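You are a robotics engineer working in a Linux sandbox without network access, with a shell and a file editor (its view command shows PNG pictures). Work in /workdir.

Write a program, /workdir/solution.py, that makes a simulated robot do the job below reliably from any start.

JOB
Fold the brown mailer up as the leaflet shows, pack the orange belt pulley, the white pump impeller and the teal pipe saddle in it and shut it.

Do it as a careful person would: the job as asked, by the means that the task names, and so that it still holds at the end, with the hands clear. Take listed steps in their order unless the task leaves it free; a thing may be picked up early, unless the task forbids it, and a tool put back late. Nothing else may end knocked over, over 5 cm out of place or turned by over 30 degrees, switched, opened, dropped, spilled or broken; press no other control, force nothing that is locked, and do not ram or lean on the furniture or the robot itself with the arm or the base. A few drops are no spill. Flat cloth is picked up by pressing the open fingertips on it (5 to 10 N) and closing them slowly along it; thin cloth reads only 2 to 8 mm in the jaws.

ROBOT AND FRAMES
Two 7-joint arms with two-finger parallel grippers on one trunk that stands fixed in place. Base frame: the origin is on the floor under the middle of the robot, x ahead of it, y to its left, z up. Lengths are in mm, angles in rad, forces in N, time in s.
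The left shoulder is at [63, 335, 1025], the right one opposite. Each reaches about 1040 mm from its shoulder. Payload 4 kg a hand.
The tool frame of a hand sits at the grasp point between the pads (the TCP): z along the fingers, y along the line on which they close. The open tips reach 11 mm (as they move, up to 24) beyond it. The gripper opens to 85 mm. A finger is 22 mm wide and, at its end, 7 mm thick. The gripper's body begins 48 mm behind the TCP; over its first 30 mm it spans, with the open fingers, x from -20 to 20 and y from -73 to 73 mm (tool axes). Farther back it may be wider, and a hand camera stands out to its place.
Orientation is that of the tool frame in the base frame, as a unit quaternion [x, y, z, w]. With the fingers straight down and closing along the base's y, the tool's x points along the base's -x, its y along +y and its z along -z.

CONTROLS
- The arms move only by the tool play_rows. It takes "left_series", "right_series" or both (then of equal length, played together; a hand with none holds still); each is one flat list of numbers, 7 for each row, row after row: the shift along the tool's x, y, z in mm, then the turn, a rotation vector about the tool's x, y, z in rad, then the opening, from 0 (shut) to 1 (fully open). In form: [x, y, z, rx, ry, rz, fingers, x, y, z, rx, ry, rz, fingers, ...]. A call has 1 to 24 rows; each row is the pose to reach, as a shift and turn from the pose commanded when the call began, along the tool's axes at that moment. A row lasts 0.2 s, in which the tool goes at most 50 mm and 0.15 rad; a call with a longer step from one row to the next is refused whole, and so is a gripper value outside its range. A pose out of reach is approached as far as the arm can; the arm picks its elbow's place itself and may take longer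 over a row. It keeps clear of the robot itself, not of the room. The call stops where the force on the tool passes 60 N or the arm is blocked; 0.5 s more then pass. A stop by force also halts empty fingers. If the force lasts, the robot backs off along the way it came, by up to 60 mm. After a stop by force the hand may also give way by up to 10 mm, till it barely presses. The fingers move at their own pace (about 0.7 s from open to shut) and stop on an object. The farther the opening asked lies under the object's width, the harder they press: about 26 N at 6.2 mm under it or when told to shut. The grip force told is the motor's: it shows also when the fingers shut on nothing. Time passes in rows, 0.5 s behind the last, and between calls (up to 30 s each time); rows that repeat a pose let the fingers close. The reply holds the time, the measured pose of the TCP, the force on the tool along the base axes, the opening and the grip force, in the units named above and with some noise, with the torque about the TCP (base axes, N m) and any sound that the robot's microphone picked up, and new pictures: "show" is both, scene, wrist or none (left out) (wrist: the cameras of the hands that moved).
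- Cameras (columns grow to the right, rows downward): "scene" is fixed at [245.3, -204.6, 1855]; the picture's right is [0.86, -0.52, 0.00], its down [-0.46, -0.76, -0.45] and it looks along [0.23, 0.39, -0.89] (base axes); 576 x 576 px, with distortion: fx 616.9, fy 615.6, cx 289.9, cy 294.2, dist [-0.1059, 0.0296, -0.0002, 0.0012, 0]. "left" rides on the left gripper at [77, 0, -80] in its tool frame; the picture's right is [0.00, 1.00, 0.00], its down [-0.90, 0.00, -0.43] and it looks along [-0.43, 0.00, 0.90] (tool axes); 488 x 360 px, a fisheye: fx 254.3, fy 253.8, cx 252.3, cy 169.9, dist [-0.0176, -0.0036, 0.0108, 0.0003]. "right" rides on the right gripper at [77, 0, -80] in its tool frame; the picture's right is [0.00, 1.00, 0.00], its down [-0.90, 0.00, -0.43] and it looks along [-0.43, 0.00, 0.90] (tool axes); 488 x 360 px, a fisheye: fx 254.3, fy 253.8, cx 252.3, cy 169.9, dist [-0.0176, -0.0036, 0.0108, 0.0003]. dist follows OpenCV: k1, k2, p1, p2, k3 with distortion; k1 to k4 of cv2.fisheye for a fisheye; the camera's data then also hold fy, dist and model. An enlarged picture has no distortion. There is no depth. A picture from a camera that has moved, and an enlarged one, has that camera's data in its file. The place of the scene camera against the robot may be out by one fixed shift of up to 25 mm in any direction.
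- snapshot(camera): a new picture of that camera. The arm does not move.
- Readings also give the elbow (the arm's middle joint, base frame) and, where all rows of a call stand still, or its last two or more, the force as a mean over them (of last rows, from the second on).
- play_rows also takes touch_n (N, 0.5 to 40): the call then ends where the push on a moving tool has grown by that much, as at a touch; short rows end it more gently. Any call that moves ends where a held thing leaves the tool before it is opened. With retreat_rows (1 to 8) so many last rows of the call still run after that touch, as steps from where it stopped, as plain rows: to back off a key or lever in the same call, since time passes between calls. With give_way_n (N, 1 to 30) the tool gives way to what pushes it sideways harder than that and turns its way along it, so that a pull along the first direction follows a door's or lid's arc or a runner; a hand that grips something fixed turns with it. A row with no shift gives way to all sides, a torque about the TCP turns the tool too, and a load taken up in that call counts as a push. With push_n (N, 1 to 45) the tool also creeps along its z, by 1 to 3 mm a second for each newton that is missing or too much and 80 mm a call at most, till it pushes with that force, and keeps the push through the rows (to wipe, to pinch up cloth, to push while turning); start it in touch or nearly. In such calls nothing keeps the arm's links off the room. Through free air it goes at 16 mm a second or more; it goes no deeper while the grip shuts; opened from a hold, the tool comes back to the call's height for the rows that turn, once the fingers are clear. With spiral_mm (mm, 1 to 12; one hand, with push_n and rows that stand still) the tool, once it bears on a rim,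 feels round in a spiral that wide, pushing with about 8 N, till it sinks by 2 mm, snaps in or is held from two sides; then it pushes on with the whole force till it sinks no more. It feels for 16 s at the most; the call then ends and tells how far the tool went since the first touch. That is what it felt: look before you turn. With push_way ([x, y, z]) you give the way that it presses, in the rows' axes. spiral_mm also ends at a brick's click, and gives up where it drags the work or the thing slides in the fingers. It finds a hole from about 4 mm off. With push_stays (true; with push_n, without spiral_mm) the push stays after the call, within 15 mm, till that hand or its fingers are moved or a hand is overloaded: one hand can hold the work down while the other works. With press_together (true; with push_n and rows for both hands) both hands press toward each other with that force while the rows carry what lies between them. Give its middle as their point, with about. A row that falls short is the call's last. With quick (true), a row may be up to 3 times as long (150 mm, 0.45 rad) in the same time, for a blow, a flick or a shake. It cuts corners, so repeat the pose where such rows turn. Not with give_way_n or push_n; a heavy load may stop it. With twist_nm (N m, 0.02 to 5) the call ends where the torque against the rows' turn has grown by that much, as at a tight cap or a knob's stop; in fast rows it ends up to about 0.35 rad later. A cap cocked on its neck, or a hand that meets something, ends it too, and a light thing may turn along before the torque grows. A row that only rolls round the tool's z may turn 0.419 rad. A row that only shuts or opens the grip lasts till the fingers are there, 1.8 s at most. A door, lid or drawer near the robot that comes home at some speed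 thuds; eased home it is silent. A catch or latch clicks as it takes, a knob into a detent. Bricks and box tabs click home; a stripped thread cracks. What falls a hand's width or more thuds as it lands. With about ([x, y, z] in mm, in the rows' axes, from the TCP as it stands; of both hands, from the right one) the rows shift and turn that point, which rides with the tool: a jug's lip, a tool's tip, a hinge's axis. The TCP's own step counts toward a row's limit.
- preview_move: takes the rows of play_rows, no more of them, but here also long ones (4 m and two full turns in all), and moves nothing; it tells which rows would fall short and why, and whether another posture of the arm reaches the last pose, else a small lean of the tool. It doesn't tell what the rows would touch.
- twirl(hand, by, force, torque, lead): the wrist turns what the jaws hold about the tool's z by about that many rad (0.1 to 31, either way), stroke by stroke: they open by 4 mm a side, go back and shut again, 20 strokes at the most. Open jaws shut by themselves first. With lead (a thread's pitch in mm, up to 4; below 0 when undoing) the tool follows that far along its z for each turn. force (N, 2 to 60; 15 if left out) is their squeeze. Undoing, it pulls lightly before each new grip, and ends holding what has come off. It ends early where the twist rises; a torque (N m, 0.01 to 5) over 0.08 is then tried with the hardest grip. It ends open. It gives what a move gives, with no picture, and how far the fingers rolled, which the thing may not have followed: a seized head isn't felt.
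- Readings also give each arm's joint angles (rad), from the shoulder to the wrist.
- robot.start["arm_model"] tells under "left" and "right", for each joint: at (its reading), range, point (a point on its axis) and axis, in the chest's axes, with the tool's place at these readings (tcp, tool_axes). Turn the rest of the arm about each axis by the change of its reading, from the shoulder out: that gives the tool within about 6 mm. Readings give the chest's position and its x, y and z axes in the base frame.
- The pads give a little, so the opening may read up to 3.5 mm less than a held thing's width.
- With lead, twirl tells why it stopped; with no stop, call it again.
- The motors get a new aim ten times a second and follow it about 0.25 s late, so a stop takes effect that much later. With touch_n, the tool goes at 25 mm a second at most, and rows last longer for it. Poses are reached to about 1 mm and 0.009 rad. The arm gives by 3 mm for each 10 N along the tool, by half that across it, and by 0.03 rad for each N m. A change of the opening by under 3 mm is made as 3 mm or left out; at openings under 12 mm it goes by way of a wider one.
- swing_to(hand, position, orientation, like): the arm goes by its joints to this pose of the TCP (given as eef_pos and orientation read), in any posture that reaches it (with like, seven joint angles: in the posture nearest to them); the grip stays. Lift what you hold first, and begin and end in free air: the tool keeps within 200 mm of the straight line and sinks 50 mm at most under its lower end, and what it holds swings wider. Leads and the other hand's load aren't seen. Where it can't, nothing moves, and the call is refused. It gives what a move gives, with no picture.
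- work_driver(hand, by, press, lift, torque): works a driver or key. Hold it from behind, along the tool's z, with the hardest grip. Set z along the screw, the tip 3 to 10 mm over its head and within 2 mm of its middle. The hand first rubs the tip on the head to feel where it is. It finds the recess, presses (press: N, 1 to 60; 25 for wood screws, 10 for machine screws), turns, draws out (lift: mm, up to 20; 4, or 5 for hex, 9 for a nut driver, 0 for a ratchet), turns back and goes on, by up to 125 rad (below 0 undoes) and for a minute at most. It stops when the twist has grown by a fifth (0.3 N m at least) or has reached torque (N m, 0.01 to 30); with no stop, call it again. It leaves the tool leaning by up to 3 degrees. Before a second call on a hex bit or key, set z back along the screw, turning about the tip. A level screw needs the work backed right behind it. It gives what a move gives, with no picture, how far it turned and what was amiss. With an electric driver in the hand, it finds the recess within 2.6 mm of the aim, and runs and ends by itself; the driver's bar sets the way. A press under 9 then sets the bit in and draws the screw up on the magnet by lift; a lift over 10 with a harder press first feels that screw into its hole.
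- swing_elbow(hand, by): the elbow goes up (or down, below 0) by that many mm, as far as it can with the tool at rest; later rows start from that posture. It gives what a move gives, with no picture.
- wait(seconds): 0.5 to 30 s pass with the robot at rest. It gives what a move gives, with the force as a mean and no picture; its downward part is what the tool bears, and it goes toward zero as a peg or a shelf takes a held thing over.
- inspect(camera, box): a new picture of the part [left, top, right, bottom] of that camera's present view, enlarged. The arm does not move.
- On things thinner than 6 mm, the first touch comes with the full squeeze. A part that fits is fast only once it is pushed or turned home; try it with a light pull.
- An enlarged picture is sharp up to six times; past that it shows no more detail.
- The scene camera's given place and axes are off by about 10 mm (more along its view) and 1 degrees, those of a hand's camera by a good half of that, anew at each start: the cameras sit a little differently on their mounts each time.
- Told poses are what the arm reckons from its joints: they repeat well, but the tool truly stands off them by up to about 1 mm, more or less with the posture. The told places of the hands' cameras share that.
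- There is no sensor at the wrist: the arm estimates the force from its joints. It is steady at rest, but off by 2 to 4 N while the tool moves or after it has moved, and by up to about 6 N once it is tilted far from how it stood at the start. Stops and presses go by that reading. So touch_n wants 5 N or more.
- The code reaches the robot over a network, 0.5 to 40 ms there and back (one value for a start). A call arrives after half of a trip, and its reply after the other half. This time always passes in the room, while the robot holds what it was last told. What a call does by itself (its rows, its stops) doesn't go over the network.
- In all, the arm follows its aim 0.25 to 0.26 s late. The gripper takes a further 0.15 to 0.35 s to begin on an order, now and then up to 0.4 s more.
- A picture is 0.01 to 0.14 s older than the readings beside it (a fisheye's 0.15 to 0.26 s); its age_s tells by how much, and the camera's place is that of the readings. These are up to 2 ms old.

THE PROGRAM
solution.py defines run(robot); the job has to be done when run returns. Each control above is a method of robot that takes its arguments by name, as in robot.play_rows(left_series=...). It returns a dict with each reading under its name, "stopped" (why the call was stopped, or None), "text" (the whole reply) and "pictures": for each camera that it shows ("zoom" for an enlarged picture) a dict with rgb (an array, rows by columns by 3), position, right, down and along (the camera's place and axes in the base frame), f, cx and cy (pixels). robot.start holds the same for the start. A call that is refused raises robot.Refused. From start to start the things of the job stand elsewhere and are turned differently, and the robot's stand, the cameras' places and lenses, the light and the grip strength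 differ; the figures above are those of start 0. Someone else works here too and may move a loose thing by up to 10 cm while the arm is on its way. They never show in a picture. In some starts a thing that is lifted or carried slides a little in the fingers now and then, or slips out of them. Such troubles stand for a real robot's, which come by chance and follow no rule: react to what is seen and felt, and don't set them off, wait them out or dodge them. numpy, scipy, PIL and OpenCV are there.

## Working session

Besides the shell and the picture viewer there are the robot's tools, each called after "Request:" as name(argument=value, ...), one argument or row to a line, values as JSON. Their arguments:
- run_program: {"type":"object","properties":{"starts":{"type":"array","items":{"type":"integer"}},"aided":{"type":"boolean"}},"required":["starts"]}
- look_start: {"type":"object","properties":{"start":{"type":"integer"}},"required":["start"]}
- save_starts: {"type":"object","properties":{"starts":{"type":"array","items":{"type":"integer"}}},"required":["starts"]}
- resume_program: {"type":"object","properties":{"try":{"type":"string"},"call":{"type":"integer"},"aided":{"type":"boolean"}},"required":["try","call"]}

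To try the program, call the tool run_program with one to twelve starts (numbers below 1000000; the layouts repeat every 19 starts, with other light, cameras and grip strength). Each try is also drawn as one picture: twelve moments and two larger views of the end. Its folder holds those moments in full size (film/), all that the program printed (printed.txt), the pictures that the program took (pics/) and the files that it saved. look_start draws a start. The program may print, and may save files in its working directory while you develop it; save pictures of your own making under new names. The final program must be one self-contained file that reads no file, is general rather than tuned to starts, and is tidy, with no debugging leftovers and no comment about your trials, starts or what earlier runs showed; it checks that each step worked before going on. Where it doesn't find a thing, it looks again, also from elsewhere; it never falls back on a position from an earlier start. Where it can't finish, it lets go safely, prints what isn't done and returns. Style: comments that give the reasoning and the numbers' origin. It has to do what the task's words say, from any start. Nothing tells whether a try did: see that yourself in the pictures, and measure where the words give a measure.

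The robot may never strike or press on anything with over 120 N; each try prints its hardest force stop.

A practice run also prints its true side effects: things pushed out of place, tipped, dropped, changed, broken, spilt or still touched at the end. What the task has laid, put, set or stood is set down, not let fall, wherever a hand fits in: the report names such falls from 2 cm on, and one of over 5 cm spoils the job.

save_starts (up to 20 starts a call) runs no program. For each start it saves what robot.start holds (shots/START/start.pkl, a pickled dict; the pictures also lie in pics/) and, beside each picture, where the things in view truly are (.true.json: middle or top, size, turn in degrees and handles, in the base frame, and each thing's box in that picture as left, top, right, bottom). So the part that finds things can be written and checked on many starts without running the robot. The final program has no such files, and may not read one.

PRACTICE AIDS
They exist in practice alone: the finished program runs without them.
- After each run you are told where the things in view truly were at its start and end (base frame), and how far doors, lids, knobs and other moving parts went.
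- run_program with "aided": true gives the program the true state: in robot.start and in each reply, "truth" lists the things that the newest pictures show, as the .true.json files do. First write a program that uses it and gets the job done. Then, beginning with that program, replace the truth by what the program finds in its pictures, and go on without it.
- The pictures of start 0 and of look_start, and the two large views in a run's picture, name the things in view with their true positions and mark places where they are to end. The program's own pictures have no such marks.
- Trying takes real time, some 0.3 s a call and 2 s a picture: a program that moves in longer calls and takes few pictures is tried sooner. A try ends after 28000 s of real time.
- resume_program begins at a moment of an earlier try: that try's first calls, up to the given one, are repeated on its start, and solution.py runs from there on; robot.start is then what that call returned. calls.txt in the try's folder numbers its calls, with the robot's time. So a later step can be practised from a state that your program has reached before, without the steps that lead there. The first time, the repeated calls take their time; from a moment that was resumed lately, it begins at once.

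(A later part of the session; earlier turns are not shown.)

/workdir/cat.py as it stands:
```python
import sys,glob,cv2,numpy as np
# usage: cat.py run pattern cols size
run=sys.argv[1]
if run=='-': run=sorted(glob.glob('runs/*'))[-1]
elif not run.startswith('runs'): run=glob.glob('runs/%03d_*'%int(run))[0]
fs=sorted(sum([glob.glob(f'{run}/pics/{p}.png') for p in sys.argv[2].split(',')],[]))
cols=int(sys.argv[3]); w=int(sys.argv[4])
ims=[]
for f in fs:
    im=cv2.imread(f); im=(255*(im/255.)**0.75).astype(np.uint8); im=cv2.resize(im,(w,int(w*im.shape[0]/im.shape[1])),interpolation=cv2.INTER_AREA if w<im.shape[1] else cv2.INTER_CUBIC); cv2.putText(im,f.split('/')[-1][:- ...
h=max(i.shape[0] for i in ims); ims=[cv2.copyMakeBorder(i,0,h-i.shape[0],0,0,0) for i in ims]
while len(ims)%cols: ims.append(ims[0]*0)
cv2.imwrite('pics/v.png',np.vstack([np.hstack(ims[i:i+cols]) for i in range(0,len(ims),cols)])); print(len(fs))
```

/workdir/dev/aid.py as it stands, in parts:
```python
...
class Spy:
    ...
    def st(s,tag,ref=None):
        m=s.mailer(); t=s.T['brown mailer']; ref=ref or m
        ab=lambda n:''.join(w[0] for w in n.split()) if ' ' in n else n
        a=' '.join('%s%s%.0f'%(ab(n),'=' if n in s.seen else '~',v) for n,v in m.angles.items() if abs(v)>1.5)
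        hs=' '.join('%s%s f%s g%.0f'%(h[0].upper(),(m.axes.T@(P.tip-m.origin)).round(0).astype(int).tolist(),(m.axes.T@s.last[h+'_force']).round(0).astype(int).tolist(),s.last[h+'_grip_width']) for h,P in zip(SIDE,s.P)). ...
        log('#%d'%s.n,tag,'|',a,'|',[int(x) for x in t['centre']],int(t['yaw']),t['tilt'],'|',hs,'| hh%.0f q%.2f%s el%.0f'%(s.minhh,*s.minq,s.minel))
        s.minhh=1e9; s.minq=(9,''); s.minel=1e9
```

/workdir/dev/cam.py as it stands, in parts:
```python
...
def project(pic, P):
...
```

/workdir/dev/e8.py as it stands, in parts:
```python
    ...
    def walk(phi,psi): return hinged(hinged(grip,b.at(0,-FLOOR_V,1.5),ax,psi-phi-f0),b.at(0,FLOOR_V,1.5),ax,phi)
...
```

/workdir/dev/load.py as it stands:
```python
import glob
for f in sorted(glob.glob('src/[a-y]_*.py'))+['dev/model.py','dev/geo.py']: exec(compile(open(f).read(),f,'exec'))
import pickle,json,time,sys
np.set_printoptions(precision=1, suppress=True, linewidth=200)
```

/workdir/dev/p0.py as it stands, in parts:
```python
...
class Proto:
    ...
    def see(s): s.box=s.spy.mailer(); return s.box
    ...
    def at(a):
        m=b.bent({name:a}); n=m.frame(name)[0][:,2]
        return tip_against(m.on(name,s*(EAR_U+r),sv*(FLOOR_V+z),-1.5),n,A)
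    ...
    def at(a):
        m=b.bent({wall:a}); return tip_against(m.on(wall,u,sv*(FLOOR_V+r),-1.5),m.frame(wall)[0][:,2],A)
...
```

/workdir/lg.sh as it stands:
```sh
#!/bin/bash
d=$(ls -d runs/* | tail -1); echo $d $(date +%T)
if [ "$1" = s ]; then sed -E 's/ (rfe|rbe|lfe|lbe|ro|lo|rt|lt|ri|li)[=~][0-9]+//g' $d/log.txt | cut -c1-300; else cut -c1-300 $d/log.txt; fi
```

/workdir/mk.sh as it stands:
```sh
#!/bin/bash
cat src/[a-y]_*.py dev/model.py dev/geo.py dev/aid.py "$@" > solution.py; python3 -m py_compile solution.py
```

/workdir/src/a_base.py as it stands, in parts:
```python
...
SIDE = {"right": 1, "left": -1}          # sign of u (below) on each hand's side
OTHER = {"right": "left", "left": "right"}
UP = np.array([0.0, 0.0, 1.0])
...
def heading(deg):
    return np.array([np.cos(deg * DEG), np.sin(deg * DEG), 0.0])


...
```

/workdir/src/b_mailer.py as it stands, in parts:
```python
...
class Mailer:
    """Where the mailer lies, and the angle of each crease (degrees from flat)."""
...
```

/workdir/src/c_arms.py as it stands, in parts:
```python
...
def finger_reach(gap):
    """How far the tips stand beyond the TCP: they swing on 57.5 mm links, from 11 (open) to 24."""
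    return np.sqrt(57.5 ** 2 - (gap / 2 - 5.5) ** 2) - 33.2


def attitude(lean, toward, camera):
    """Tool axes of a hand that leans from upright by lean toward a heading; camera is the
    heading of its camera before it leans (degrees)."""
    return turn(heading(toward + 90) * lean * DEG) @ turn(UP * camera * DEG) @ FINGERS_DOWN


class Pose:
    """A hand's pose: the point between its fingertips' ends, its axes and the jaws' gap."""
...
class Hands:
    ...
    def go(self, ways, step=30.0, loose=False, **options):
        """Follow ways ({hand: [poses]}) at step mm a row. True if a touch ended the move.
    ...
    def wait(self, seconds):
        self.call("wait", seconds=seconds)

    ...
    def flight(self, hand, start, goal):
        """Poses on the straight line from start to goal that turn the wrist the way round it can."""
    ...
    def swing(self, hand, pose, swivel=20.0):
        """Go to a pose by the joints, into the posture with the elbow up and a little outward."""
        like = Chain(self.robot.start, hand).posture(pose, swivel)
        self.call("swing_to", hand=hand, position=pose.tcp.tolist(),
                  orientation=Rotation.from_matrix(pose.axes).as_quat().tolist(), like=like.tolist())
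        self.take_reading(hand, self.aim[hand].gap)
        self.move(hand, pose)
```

View /workdir/pics/v.png

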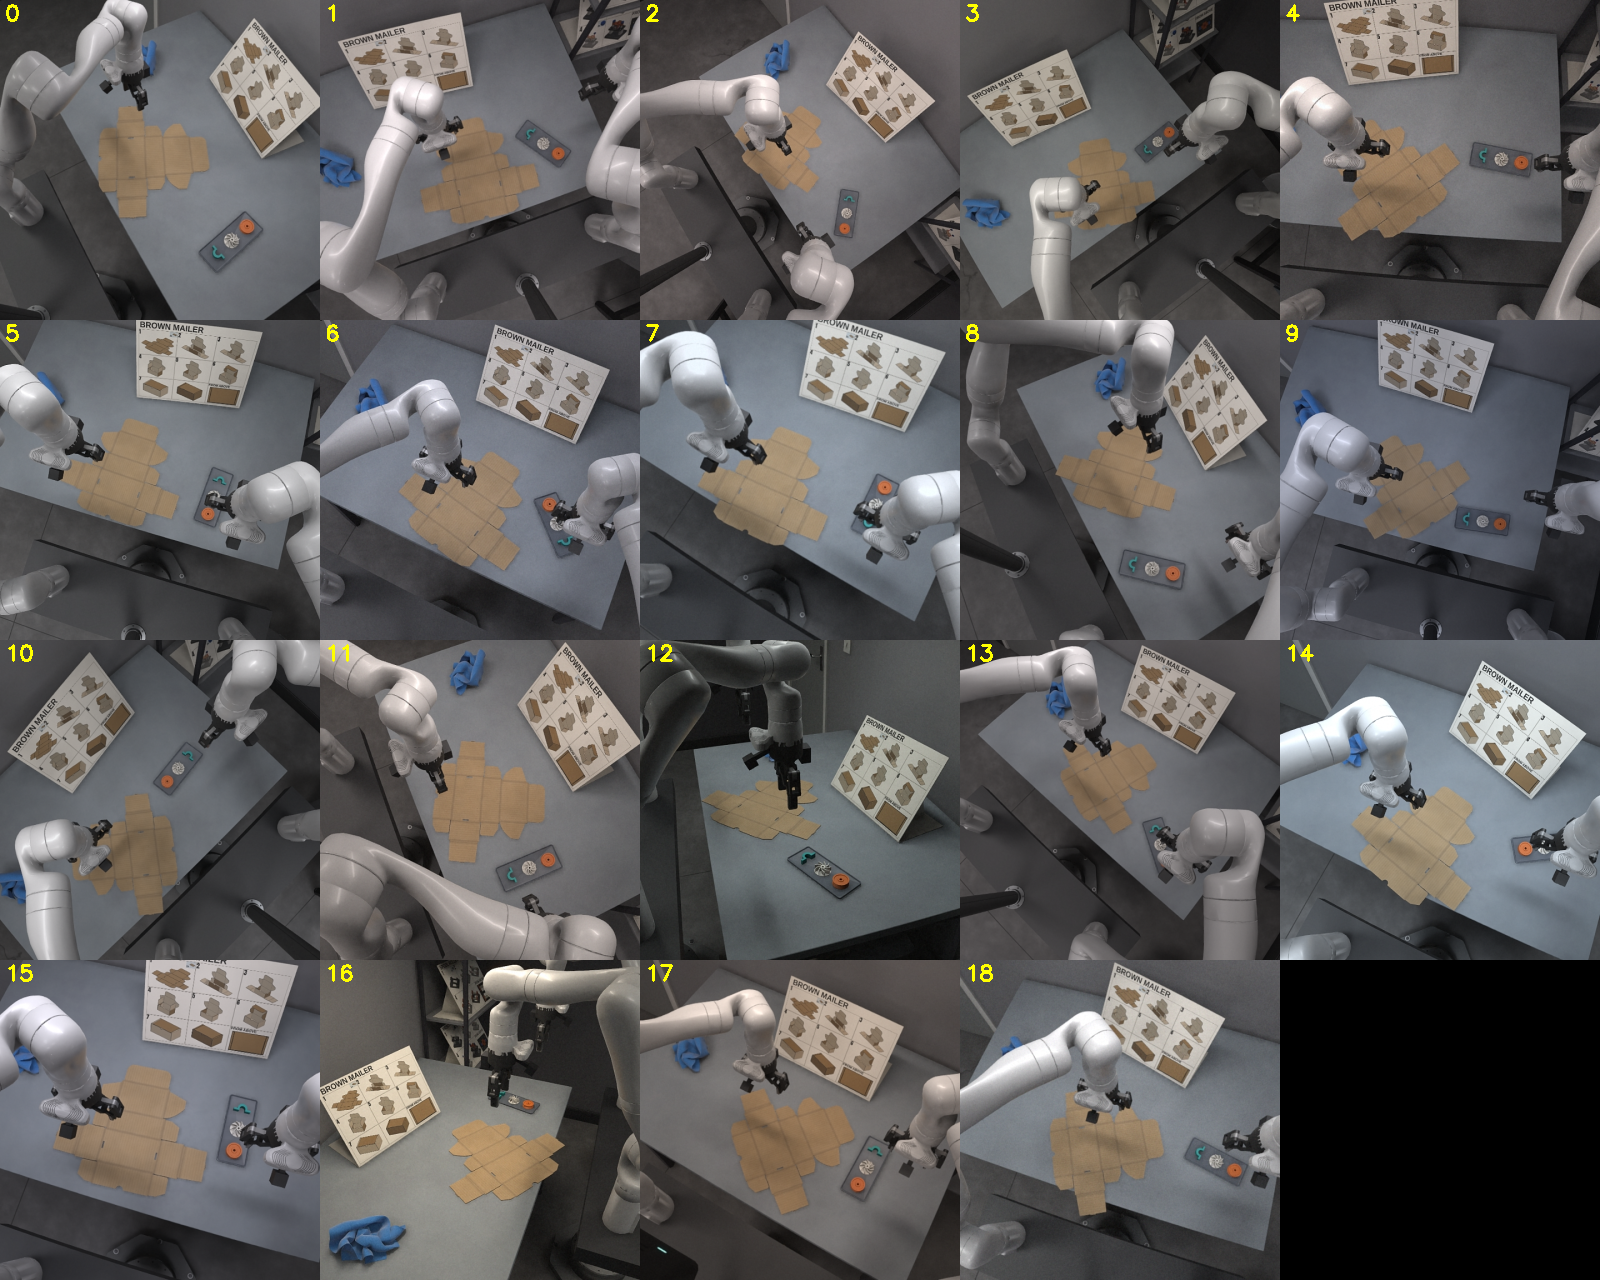

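```bash
cd /workdir
python3 - <<'E'
import pickle,numpy as np
np.set_printoptions(precision=2,suppress=True,linewidth=200)
for i in range(19):
    s=pickle.load(open(f'shots/{i}/start.pkl','rb'))
    print(i,np.round(s['left_eef_pos']),np.round(s['right_eef_pos']),s['left_joint angles'][6],s['right_joint angles'][6])
print(s.keys()); print(s['text'][:1500]); print({k:v for k,v in s['pictures']['left'].items() if k!='rgb'})
E
cat > dev/s1.py <<'E'
def keep(p,hand,tag,store):
    p.h.wait(0.5)
    r=p.spy.snapshot(camera=hand); pic=dict(r['pictures'][hand]); pic['now']={k:v for k,v in p.h.now.items() if k not in('pictures','text','truth')}; pic['hand']=hand; pic['tag']=tag; pic['truth']=dict(p.spy.T); store.append(pic)
def eye(at,target_lean,cam,gap=85):
    A=attitude(target_lean,cam+180,cam); tcp=np.array(at,float)-A@[77,0,-80]
    return Pose(tcp+A[:,2]*finger_reach(gap),A,gap)
def run(robot):
    p=Proto(robot); h=p.h; store=[]
    for hand,s in SIDE.items(): h.swing(hand,eye([470,-s*330+30,1180],25,0))
    for hand in SIDE: keep(p,hand,'survey',store)
    p.st('survey'); b=p.see(); c=b.at(0,50,0)
    for hand,s in SIDE.items():
        o=OTHER[hand]
        h.go({o:h.flight(o,h.aim[o],eye([470,s*520+60,1180],25,0))},step=45)
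        for cam,lean,d in ((0,25,50),(s*75,20,20),(-s*60,5,120)):
            h.go({hand:h.flight(hand,h.aim[hand],eye(c+UP*350+heading(cam)*-d*(1 if lean>10 else -1),lean,cam))},step=45)
            keep(p,hand,'cal',store); p.st('cal%d'%cam)
    pickle.dump(dict(pics=store,start={k:v for k,v in robot.start.items() if k!='pictures'}),open('pics.pkl','wb'))
E
./mk.sh dev/p0.py dev/s1.py
```

```text
0 [522. 400. 991.] [ 471. -569. 1025.] -2.529 -2.421
1 [532. 109. 979.] [ 493. -388. 1014.] 2.485 -2.382
2 [ 516.  169. 1037.] [ 424. -177. 1078.] 2.541 2.519
3 [494. 228. 989.] [ 441. -132. 1075.] 2.567 2.435
4 [526. 136. 999.] [ 508. -367. 1033.] 2.534 -2.717
5 [ 470.  273. 1070.] [ 436. -145. 1068.] 2.669 2.482
6 [ 455.   68. 1081.] [ 466. -281. 1082.] 2.461 2.503
7 [ 500.  211. 1041.] [ 516. -168.  999.] 2.381 2.471
8 [ 455.   66. 1073.] [ 533. -330.  985.] 2.438 2.618
9 [ 469.  275. 1073.] [ 504. -203. 1051.] 2.869 2.489
10 [505. 199. 987.] [ 475. -265. 1061.] 2.602 2.442
11 [ 376.   22. 1025.] [ 456. -431. 1038.] 2.218 -2.414
12 [ 440.  134. 1083.] [ 468. -275. 1026.] 2.436 2.356
13 [ 537.   87. 1017.] [ 433. -330. 1070.] 2.471 2.464
14 [506. 301. 996.] [ 530. -117. 1003.] 2.545 2.47
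15 [ 496.  222. 1011.] [ 516. -173. 1018.] 2.648 2.532
16 [ 467.  278. 1062.] [ 439. -137. 1049.] 2.639 2.47
17 [512. 182. 987.] [ 472. -269. 1073.] 2.55 2.473
18 [527. 131. 993.] [ 482. -252. 1068.] 2.471 2.459
dict_keys(['stopped', 'text', 'clock', 'left_eef_pos', 'left_orientation', 'left_force', 'left_moment', 'left_grip_width', 'left_gripper_force', 'left_joint angles', 'left_elbow', 'right_eef_pos', 'right_orientation', 'right_force', 'right_moment', 'right_grip_width', 'right_gripper_force', 'right_joint angles', 'right_elbow', 'chest position', 'chest axes', 'pictures', 'arm_model'])
clock: 0.0
left_eef_pos: [527.3, 131.2, 993.4]
left_orientation: [-0.001, 1.0, 0.0, 0.0]
left_force: [0.0, 0.0, 0.0]
left_moment: [0.0, 0.0, 0.0]
left_grip_width: 85.3
left_gripper_force: 0.1
left_joint angles: [0.047, 0.592, -0.621, 1.328, 0.34, 1.328, 2.471]
left_elbow: [290.9, 326.1, 1376.2]
right_eef_pos: [481.9, -251.6, 1067.8]
right_orientation: [0.0, 1.0, 0.0, 0.001]
right_force: [0.0, 0.0, 0.0]
right_moment: [0.0, 0.0, 0.0]
right_grip_width: 85.3
right_gripper_force: 0.1
right_joint angles: [-0.557, 0.564, -1.272, 1.422, 0.538, 1.539, 2.459]
right_elbow: [240.9, -454.9, 1384.0]
chest position: [-0.0, -0.2, 1024.7]
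chest axes: [[1.0, 0.0004, 0.0], [-0.0004, 1.0, 0.0], [0.0, 0.0, 1.0]]
{'position': array([ 450.9,  131.4, 1072.6]), 'right': array([-0.,  1., -0.]), 'down': array([0.9 , 0.  , 0.43]), 'along': array([ 0.43, -0.  , -0.9 ]), 'f': 254.3, 'cx': 252.3, 'cy': 169.9, 'fy': 253.8, 'dist': array([-0.02, -0.  ,  0.01,  0.  ]), 'model': 'fisheye', 'age_s': 0.258}
```

Request:
run_program(
  starts=[20,19],
  aided=true,
)

```text
start 20: the program ran to its end; ended at 58 s after 28 calls; force stops 0; side effects: none; picture: runs/056_start20/film.png
truly, at the start (base frame, mm): brown mailer middle [349.0, 47.0, 741.0], turned -96.0 degrees; orange belt pulley middle [374.0, -289.0, 752.0], turned -56.0 degrees; brown mailer inside top [353.0, 47.0, 743.0], turned -96.0 degrees; white pump impeller middle [431.0, -249.0, 752.0], turned -56.0 degrees; teal pipe saddle middle [489.0, -210.0, 752.0], turned -56.0 degrees; brown mailer lid middle [517.0, 29.0, 741.0], turned to -0.0 degrees (shut 90.0, open 0.0); brown mailer tuck flap middle [597.0, 20.0, 741.0], turned to -0.0 degrees (shut 90.0, open 0.0); grey order tray middle [431.0, -249.0, 744.0], turned -56.0 degrees; brown mailer left lid wing middle [528.0, 130.0, 741.0], turned to 0.0 degrees (shut 90.0, open 0.0); brown mailer back wall middle [434.0, 38.0, 741.0], turned to -0.0 degrees (shut 90.0, open 0.0); brown mailer right lid wing middle [505.0, -73.0, 741.0], turned to 0.0 degrees (shut 90.0, open 0.0); brown mailer left back ear middle [444.0, 145.0, 741.0], turned to 0.0 degrees (shut 90.0, open 0.0); brown mailer right back ear middle [420.0, -69.0, 741.0], turned to 0.0 degrees (shut 90.0, open 0.0); brown mailer left outer wall middle [362.0, 169.0, 741.0], turned to -0.0 degrees (shut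 90.0, open 0.0); brown mailer right outer wall middle [335.0, -75.0, 741.0], turned to -0.0 degrees (shut 90.0, open 0.0); brown mailer left wall top middle [366.0, 206.0, 741.0], turned to -0.0 degrees (shut 90.0, open 0.0)
truly, at the end (base frame, mm): brown mailer middle [349.0, 47.0, 741.0], turned -96.0 degrees; orange belt pulley middle [374.0, -289.0, 752.0], turned -56.0 degrees; brown mailer inside top [353.0, 47.0, 743.0], turned -96.0 degrees; white pump impeller middle [431.0, -249.0, 752.0], turned -56.0 degrees; teal pipe saddle middle [489.0, -210.0, 752.0], turned -56.0 degrees; brown mailer back wall middle [434.0, 38.0, 741.0], turned to -0.0 degrees (shut 90.0, open 0.0); brown mailer left back ear middle [444.0, 145.0, 741.0], turned to 0.0 degrees (shut 90.0, open 0.0); brown mailer left outer wall middle [362.0, 169.0, 741.0], turned to -0.0 degrees (shut 90.0, open 0.0); brown mailer lid middle [517.0, 29.0, 741.0], turned to -0.0 degrees (shut 90.0, open 0.0); brown mailer left lid wing middle [528.0, 130.0, 741.0], turned to 0.0 degrees (shut 90.0, open 0.0); brown mailer left wall top middle [366.0, 206.0, 741.0], turned to -0.0 degrees (shut 90.0, open 0.0); brown mailer right back ear middle [420.0, -69.0, 741.0], turned to 0.0 degrees (shut 90.0, open 0.0); brown mailer front wall middle [264.0, 56.0, 741.0], turned to 0.0 degrees (shut 90.0, open 0.0); brown mailer left inner wall middle [370.0, 242.0, 741.0], turned to -0.0 degrees (shut 90.0, open 0.0); brown mailer left front ear middle [277.0, 163.0, 741.0], turned to -0.0 degrees (shut 90.0, open 0.0); brown mailer right lid wing middle [505.0, -73.0, 741.0], turned to 0.0 degrees (shut 90.0, open 0.0)
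truly, parts that move: brown mailer lid turns from 90 (shut) to 0 (open) degrees: -0 at the start, -0 to -0 on the way, -0 at the end; brown mailer tuck flap turns from 90 (shut) to 0 (open) degrees: -0 at the start, -0 to -0 on the way, -0 at the end; brown mailer left lid wing turns from 90 (shut) to 0 (open) degrees: 0 at the start, 0 to 0 on the way, 0 at the end; brown mailer back wall turns from 90 (shut) to 0 (open) degrees: -0 at the start, -0 to -0 on the way, -0 at the end; brown mailer right lid wing turns from 90 (shut) to 0 (open) degrees: 0 at the start, 0 to 0 on the way, 0 at the end; brown mailer left back ear turns from 90 (shut) to 0 (open) degrees: 0 at the start, 0 to 0 on the way, 0 at the end; brown mailer right back ear turns from 90 (shut) to 0 (open) degrees: 0 at the start, 0 to 0 on the way, 0 at the end; brown mailer left outer wall turns from 90 (shut) to 0 (open) degrees: -0 at the start, -0 to -0 on the way, -0 at the end

start 19: the program crashed; ended at 34 s after 16 calls; force stops 0; side effects: none; picture: runs/056_start19/film.png
truly, at the start (base frame, mm): brown mailer middle [462.0, 342.0, 741.0], turned -118.0 degrees; orange belt pulley middle [661.0, -88.0, 752.0], turned 99.0 degrees; brown mailer inside top [466.0, 340.0, 743.0], turned -118.0 degrees; white pump impeller middle [592.0, -99.0, 752.0], turned 99.0 degrees; teal pipe saddle middle [524.0, -110.0, 752.0], turned 99.0 degrees; brown mailer right outer wall middle [406.0, 233.0, 741.0], turned to -0.0 degrees (shut 90.0, open 0.0); brown mailer back wall middle [538.0, 302.0, 741.0], turned to -0.0 degrees (shut 90.0, open 0.0); brown mailer right back ear middle [487.0, 207.0, 741.0], turned to 0.0 degrees (shut 90.0, open 0.0); brown mailer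 right wall top middle [388.0, 200.0, 741.0], turned to -0.0 degrees (shut 90.0, open 0.0); brown mailer front wall middle [387.0, 381.0, 741.0], turned to 0.0 degrees (shut 90.0, open 0.0); brown mailer right front ear middle [338.0, 285.0, 741.0], turned to -0.0 degrees (shut 90.0, open 0.0); brown mailer right inner wall middle [371.0, 168.0, 741.0], turned to -0.0 degrees (shut 90.0, open 0.0); brown mailer lid middle [612.0, 263.0, 741.0], turned to -0.0 degrees (shut 90.0, open 0.0); brown mailer right lid wing middle [565.0, 173.0, 741.0], turned to 0.0 degrees (shut 90.0, open 0.0); brown mailer left back ear middle [586.0, 398.0, 741.0], turned to 0.0 degrees (shut 90.0, open 0.0); brown mailer left outer wall middle [519.0, 450.0, 741.0], turned to -0.0 degrees (shut 90.0, open 0.0)
truly, at the end (base frame, mm): brown mailer middle [462.0, 342.0, 741.0], turned -118.0 degrees; orange belt pulley middle [661.0, -88.0, 752.0], turned 99.0 degrees; brown mailer inside top [466.0, 340.0, 743.0], turned -118.0 degrees; white pump impeller middle [592.0, -99.0, 752.0], turned 99.0 degrees; teal pipe saddle middle [524.0, -110.0, 752.0], turned 99.0 degrees; brown mailer back wall middle [538.0, 302.0, 741.0], turned to -0.0 degrees (shut 90.0, open 0.0); brown mailer right back ear middle [487.0, 207.0, 741.0], turned to 0.0 degrees (shut 90.0, open 0.0); brown mailer right outer wall middle [406.0, 233.0, 741.0], turned to -0.0 degrees (shut 90.0, open 0.0); brown mailer right lid wing middle [565.0, 173.0, 741.0], turned to 0.0 degrees (shut 90.0, open 0.0); brown mailer lid middle [612.0, 263.0, 741.0], turned to -0.0 degrees (shut 90.0, open 0.0); brown mailer right wall top middle [388.0, 200.0, 741.0], turned to -0.0 degrees (shut 90.0, open 0.0); brown mailer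 left back ear middle [586.0, 398.0, 741.0], turned to 0.0 degrees (shut 90.0, open 0.0); brown mailer right inner wall middle [371.0, 168.0, 741.0], turned to -0.0 degrees (shut 90.0, open 0.0); brown mailer front wall middle [387.0, 381.0, 741.0], turned to 0.0 degrees (shut 90.0, open 0.0); brown mailer right front ear middle [338.0, 285.0, 741.0], turned to -0.0 degrees (shut 90.0, open 0.0); brown mailer left lid wing middle [659.0, 354.0, 741.0], turned to 0.0 degrees (shut 90.0, open 0.0)
truly, parts that move: brown mailer right outer wall turns from 90 (shut) to 0 (open) degrees: -0 at the start, -0 to -0 on the way, -0 at the end; brown mailer back wall turns from 90 (shut) to 0 (open) degrees: -0 at the start, -0 to -0 on the way, -0 at the end; brown mailer right back ear turns from 90 (shut) to 0 (open) degrees: 0 at the start, 0 to 0 on the way, 0 at the end; brown mailer right wall top turns from 90 (shut) to 0 (open) degrees: -0 at the start, -0 to -0 on the way, -0 at the end; brown mailer front wall turns from 90 (shut) to 0 (open) degrees: 0 at the start, 0 to 0 on the way, 0 at the end; brown mailer right front ear turns from 90 (shut) to 0 (open) degrees: -0 at the start, -0 to -0 on the way, -0 at the end; brown mailer right inner wall turns from 90 (shut) to 0 (open) degrees: -0 at the start, -0 to -0 on the way, -0 at the end; brown mailer lid turns from 90 (shut) to 0 (open) degrees: -0 at the start, -0 to -0 on the way, -0 at the end
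Traceback (most recent call last):
  File "solution.py", line 745, in run
    h.go({hand:h.flight(hand,h.aim[hand],eye(c+UP*350+heading(cam)*-d*(1 if lean>10 else -1),lean,cam))},step=45)
    ~~~~^^^^^^^^^^^^^^^^^^^^^^^^^^^^^^^^^^^^^^^^^^^^^^^^^^^^^^^^^^^^^^^^^^^^^^^^^^^^^^^^^^^^^^^^^^^^^^^^^^^^^^^^^
  File "solution.py", line 269, in go
    raise Trouble(stopped)
<run_path>.Trouble: right hand out of reach, approached as far as the arm can: row 11 (row 11: joint 3, 4 at its end (1 is at the shoulder); short by 5.0 mm and 0.105 rad)
```

```bash
cd /workdir && ./lg.sh s; python3 cat.py - '*left,*right' 4 400
```

```text
runs/056_start20 04:28:56
#8 survey |  | [349, 47, 741] -96 0 | R[336,126,325] f[1,-1,-2] g85 L[-320,57,325] f[-1,-2,-1] g85 | hh210 q0.41r7 el1354
#12 cal0 |  | [349, 47, 741] -96 0 | R[9,-33,234] f[2,-1,-2] g85 L[-539,35,325] f[0,-2,0] g85 | hh413 q0.47r3 el1384
#15 cal75 |  | [349, 47, 741] -96 0 | R[61,39,238] f[-1,-1,0] g85 L[-539,35,325] f[-1,-1,-2] g85 | hh460 q0.43r3 el1385
#18 cal-60 |  | [349, 47, 741] -96 0 | R[42,79,253] f[1,-1,0] g85 L[-539,35,325] f[-2,-1,-1] g85 | hh439 q0.61r6 el1351
#22 cal0 |  | [349, 47, 741] -96 0 | R[494,143,326] f[1,-1,-3] g85 L[8,-31,236] f[-1,-1,-1] g85 | hh377 q0.45l3 el1385
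#25 cal-75 |  | [349, 47, 741] -96 0 | R[494,143,326] f[1,-1,-3] g85 L[-57,28,239] f[0,-1,-1] g85 | hh423 q0.49l3 el1405
#28 cal60 |  | [349, 47, 741] -96 0 | R[494,143,326] f[1,-1,-3] g85 L[-46,70,253] f[-1,-2,-2] g85 | hh402 q0.64r4 el1389
10
```

View /workdir/pics/v.png

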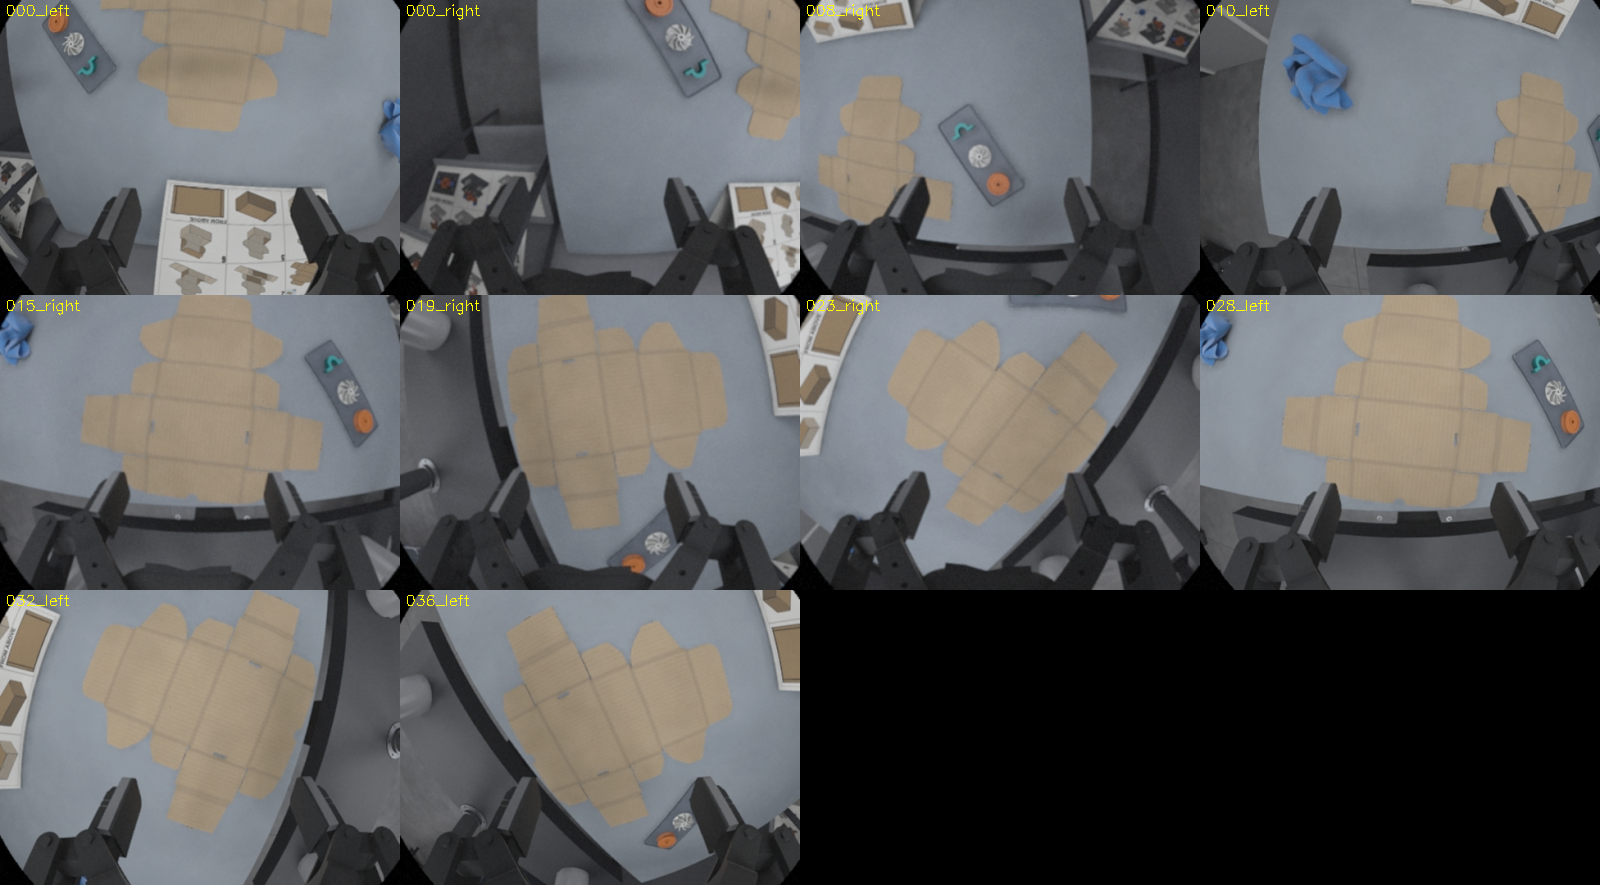

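```bash
cd /workdir
cat > dev/t7.py <<'E'
exec(open('dev/load.py').read()); exec(open('dev/cam.py').read())
np.set_printoptions(precision=2)
for i in range(19):
    s=pickle.load(open(f'shots/{i}/start.pkl','rb')); T={}
    for c in ['scene','left','right']:
        for t in json.load(open(f'shots/{i}/pics/000_{c}.true.json'))['things']: T[t['name']]=t
    m=T['brown mailer']; b=Mailer([*m['centre'][:2],740],m['yaw']); out=[]
    def col(pic,P):
        uv=project(pic,P); ok=(uv[:,0]>3)&(uv[:,0]<484)&(uv[:,1]>3)&(uv[:,1]<225)
        if ok.sum()<3: return None
        im=cv2.blur(pic['rgb'],(2,2)); return np.median(im[uv[ok,1].round().astype(int),uv[ok,0].round().astype(int)],0)
    f=lambda c:'-' if c is None else '%3d %5.2f %5.2f'%(c.mean(),(c[0]-c[2])/c.mean(),(c[1]-(c[0]+c[2])/2)/c.mean())
    L,R=s['pictures']['left'],s['pictures']['right']
    ring=lambda n,r:np.array(T[n]['centre'])+np.array([r*heading(a)+UP*4 for a in range(0,360,20)])
    tab=lambda p:np.median(p['rgb'][20:200,100:390].reshape(-1,3),0)
    print(i,'card',f(col(L,np.array([b.at(u,v,3) for u in range(-70,71,20) for v in range(-40,260,20)]))),'| tabL',f(col(L,np.array([b.at(u,v,0) for u in (-180,180) for v in range(120,300,20)]))),'| tabR',f(tab(R)),'| or',f(col(R,ring('orange belt pulley',10))),'| wh',f(col(R,ring('white pump impeller',10))),'| teal',f(col(R,ring('teal pipe saddle',5))))
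E
python3 dev/t7.py; python3 - <<'E'
import cv2,numpy as np
a=cv2.imread('runs/056_start20/pics/023_right.png')[20:200,150:450]; b=cv2.imread('runs/056_start20/pics/008_right.png')[110:270,130:330]
f=lambda x:(x[...,2].astype(float)-x[...,0])/x.mean(2)
o=np.hstack([cv2.resize(a,None,fx=2.5,fy=2.5,interpolation=0),cv2.cvtColor(cv2.resize(np.clip(f(a)*250+90,0,255).astype(np.uint8),None,fx=2.5,fy=2.5,interpolation=0),8)])
cv2.imwrite('pics/v.png',o)
E
```

```text
0 card 130  0.39 -0.00 | tabL 133 -0.09 -0.03 | tabR  42  0.00 -0.05 | or 118  1.12 -0.19 | wh 131  0.06 -0.01 | teal  94 -0.69  0.33
1 card 102  0.42  0.03 | tabL 107 -0.07  0.00 | tabR  98 -0.02 -0.03 | or 105  1.02 -0.20 | wh 126  0.12 -0.01 | teal  65 -0.51  0.27
2 card 136  0.49 -0.02 | tabL 138  0.00 -0.03 | tabR 127 -0.04 -0.00 | or 120  1.02 -0.18 | wh 143  0.05 -0.01 | teal 110 -0.51  0.23
3 card 122  0.45  0.04 | tabL 115 -0.03  0.01 | tabR 127  0.00  0.05 | or 117  1.08 -0.15 | wh 162  0.04  0.02 | teal  94 -0.35  0.16
4 card 152  0.51 -0.00 | tabL 154  0.03 -0.01 | tabR 127  0.02 -0.02 | or 136  1.06 -0.20 | wh 169  0.15 -0.01 | teal 126 -0.54  0.32
5 card 110  0.40  0.01 | tabL 109 -0.09 -0.01 | tabR 126 -0.01  0.01 | or 132  0.94 -0.18 | wh 145  0.08  0.00 | teal  64 -0.82  0.42
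6 card 131  0.34  0.01 | tabL 124 -0.14 -0.03 | tabR 106 -0.06 -0.01 | or 111  1.05 -0.20 | wh 139  0.03 -0.01 | teal  98 -0.58  0.25
7 card 151  0.36  0.03 | tabL 153 -0.12  0.00 | tabR 130 -0.17  0.02 | or - | wh 150 -0.08  0.02 | teal 133 -0.70  0.28
8 card 117  0.40  0.02 | tabL 119 -0.10  0.00 | tabR 100 -0.15 -0.02 | or 104  0.94 -0.19 | wh - | teal -
9 card 113  0.41  0.01 | tabL 117 -0.08 -0.01 | tabR  97 -0.03 -0.02 | or  91  1.06 -0.20 | wh 136  0.10 -0.00 | teal  95 -0.53  0.27
10 card  96  0.50 -0.01 | tabL 104  0.00 -0.03 | tabR 107 -0.13 -0.01 | or 121  0.93 -0.17 | wh 148  0.00  0.01 | teal  97 -0.60  0.26
11 card 133  0.35  0.03 | tabL 122 -0.14  0.01 | tabR 111 -0.06 -0.02 | or 112  1.13 -0.21 | wh 139  0.07 -0.02 | teal  87 -0.30  0.12
12 card 140  0.37  0.01 | tabL 137 -0.12 -0.02 | tabR 119 -0.13 -0.01 | or 117  1.04 -0.16 | wh 153 -0.01  0.01 | teal  67 -0.31  0.06
13 card 121  0.49 -0.01 | tabL 118  0.00 -0.03 | tabR 113 -0.03 -0.01 | or 114  1.03 -0.19 | wh 152  0.10 -0.00 | teal 110 -0.53  0.26
14 card 129  0.33  0.03 | tabL 134 -0.15 -0.01 | tabR 134 -0.12  0.00 | or 138  0.93 -0.16 | wh 156  0.00  0.01 | teal  71 -0.84  0.39
15 card 117  0.44 -0.02 | tabL 119 -0.05 -0.03 | tabR 129 -0.05 -0.02 | or 143  0.90 -0.19 | wh 160  0.06 -0.02 | teal  66 -0.76  0.32
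16 card 137  0.51  0.04 | tabL 134  0.02  0.02 | tabR 136  0.12  0.03 | or 146  1.06 -0.19 | wh 176  0.19  0.01 | teal  75 -0.72  0.46
17 card 108  0.42  0.02 | tabL 108 -0.07  0.01 | tabR 120 -0.02  0.02 | or 140  0.93 -0.17 | wh 158  0.09  0.01 | teal  99 -0.58  0.32
18 card 105  0.43 -0.00 | tabL 120 -0.06 -0.02 | tabR 117 -0.05 -0.02 | or 111  1.07 -0.20 | wh 156  0.05 -0.02 | teal  78 -0.45  0.15
```

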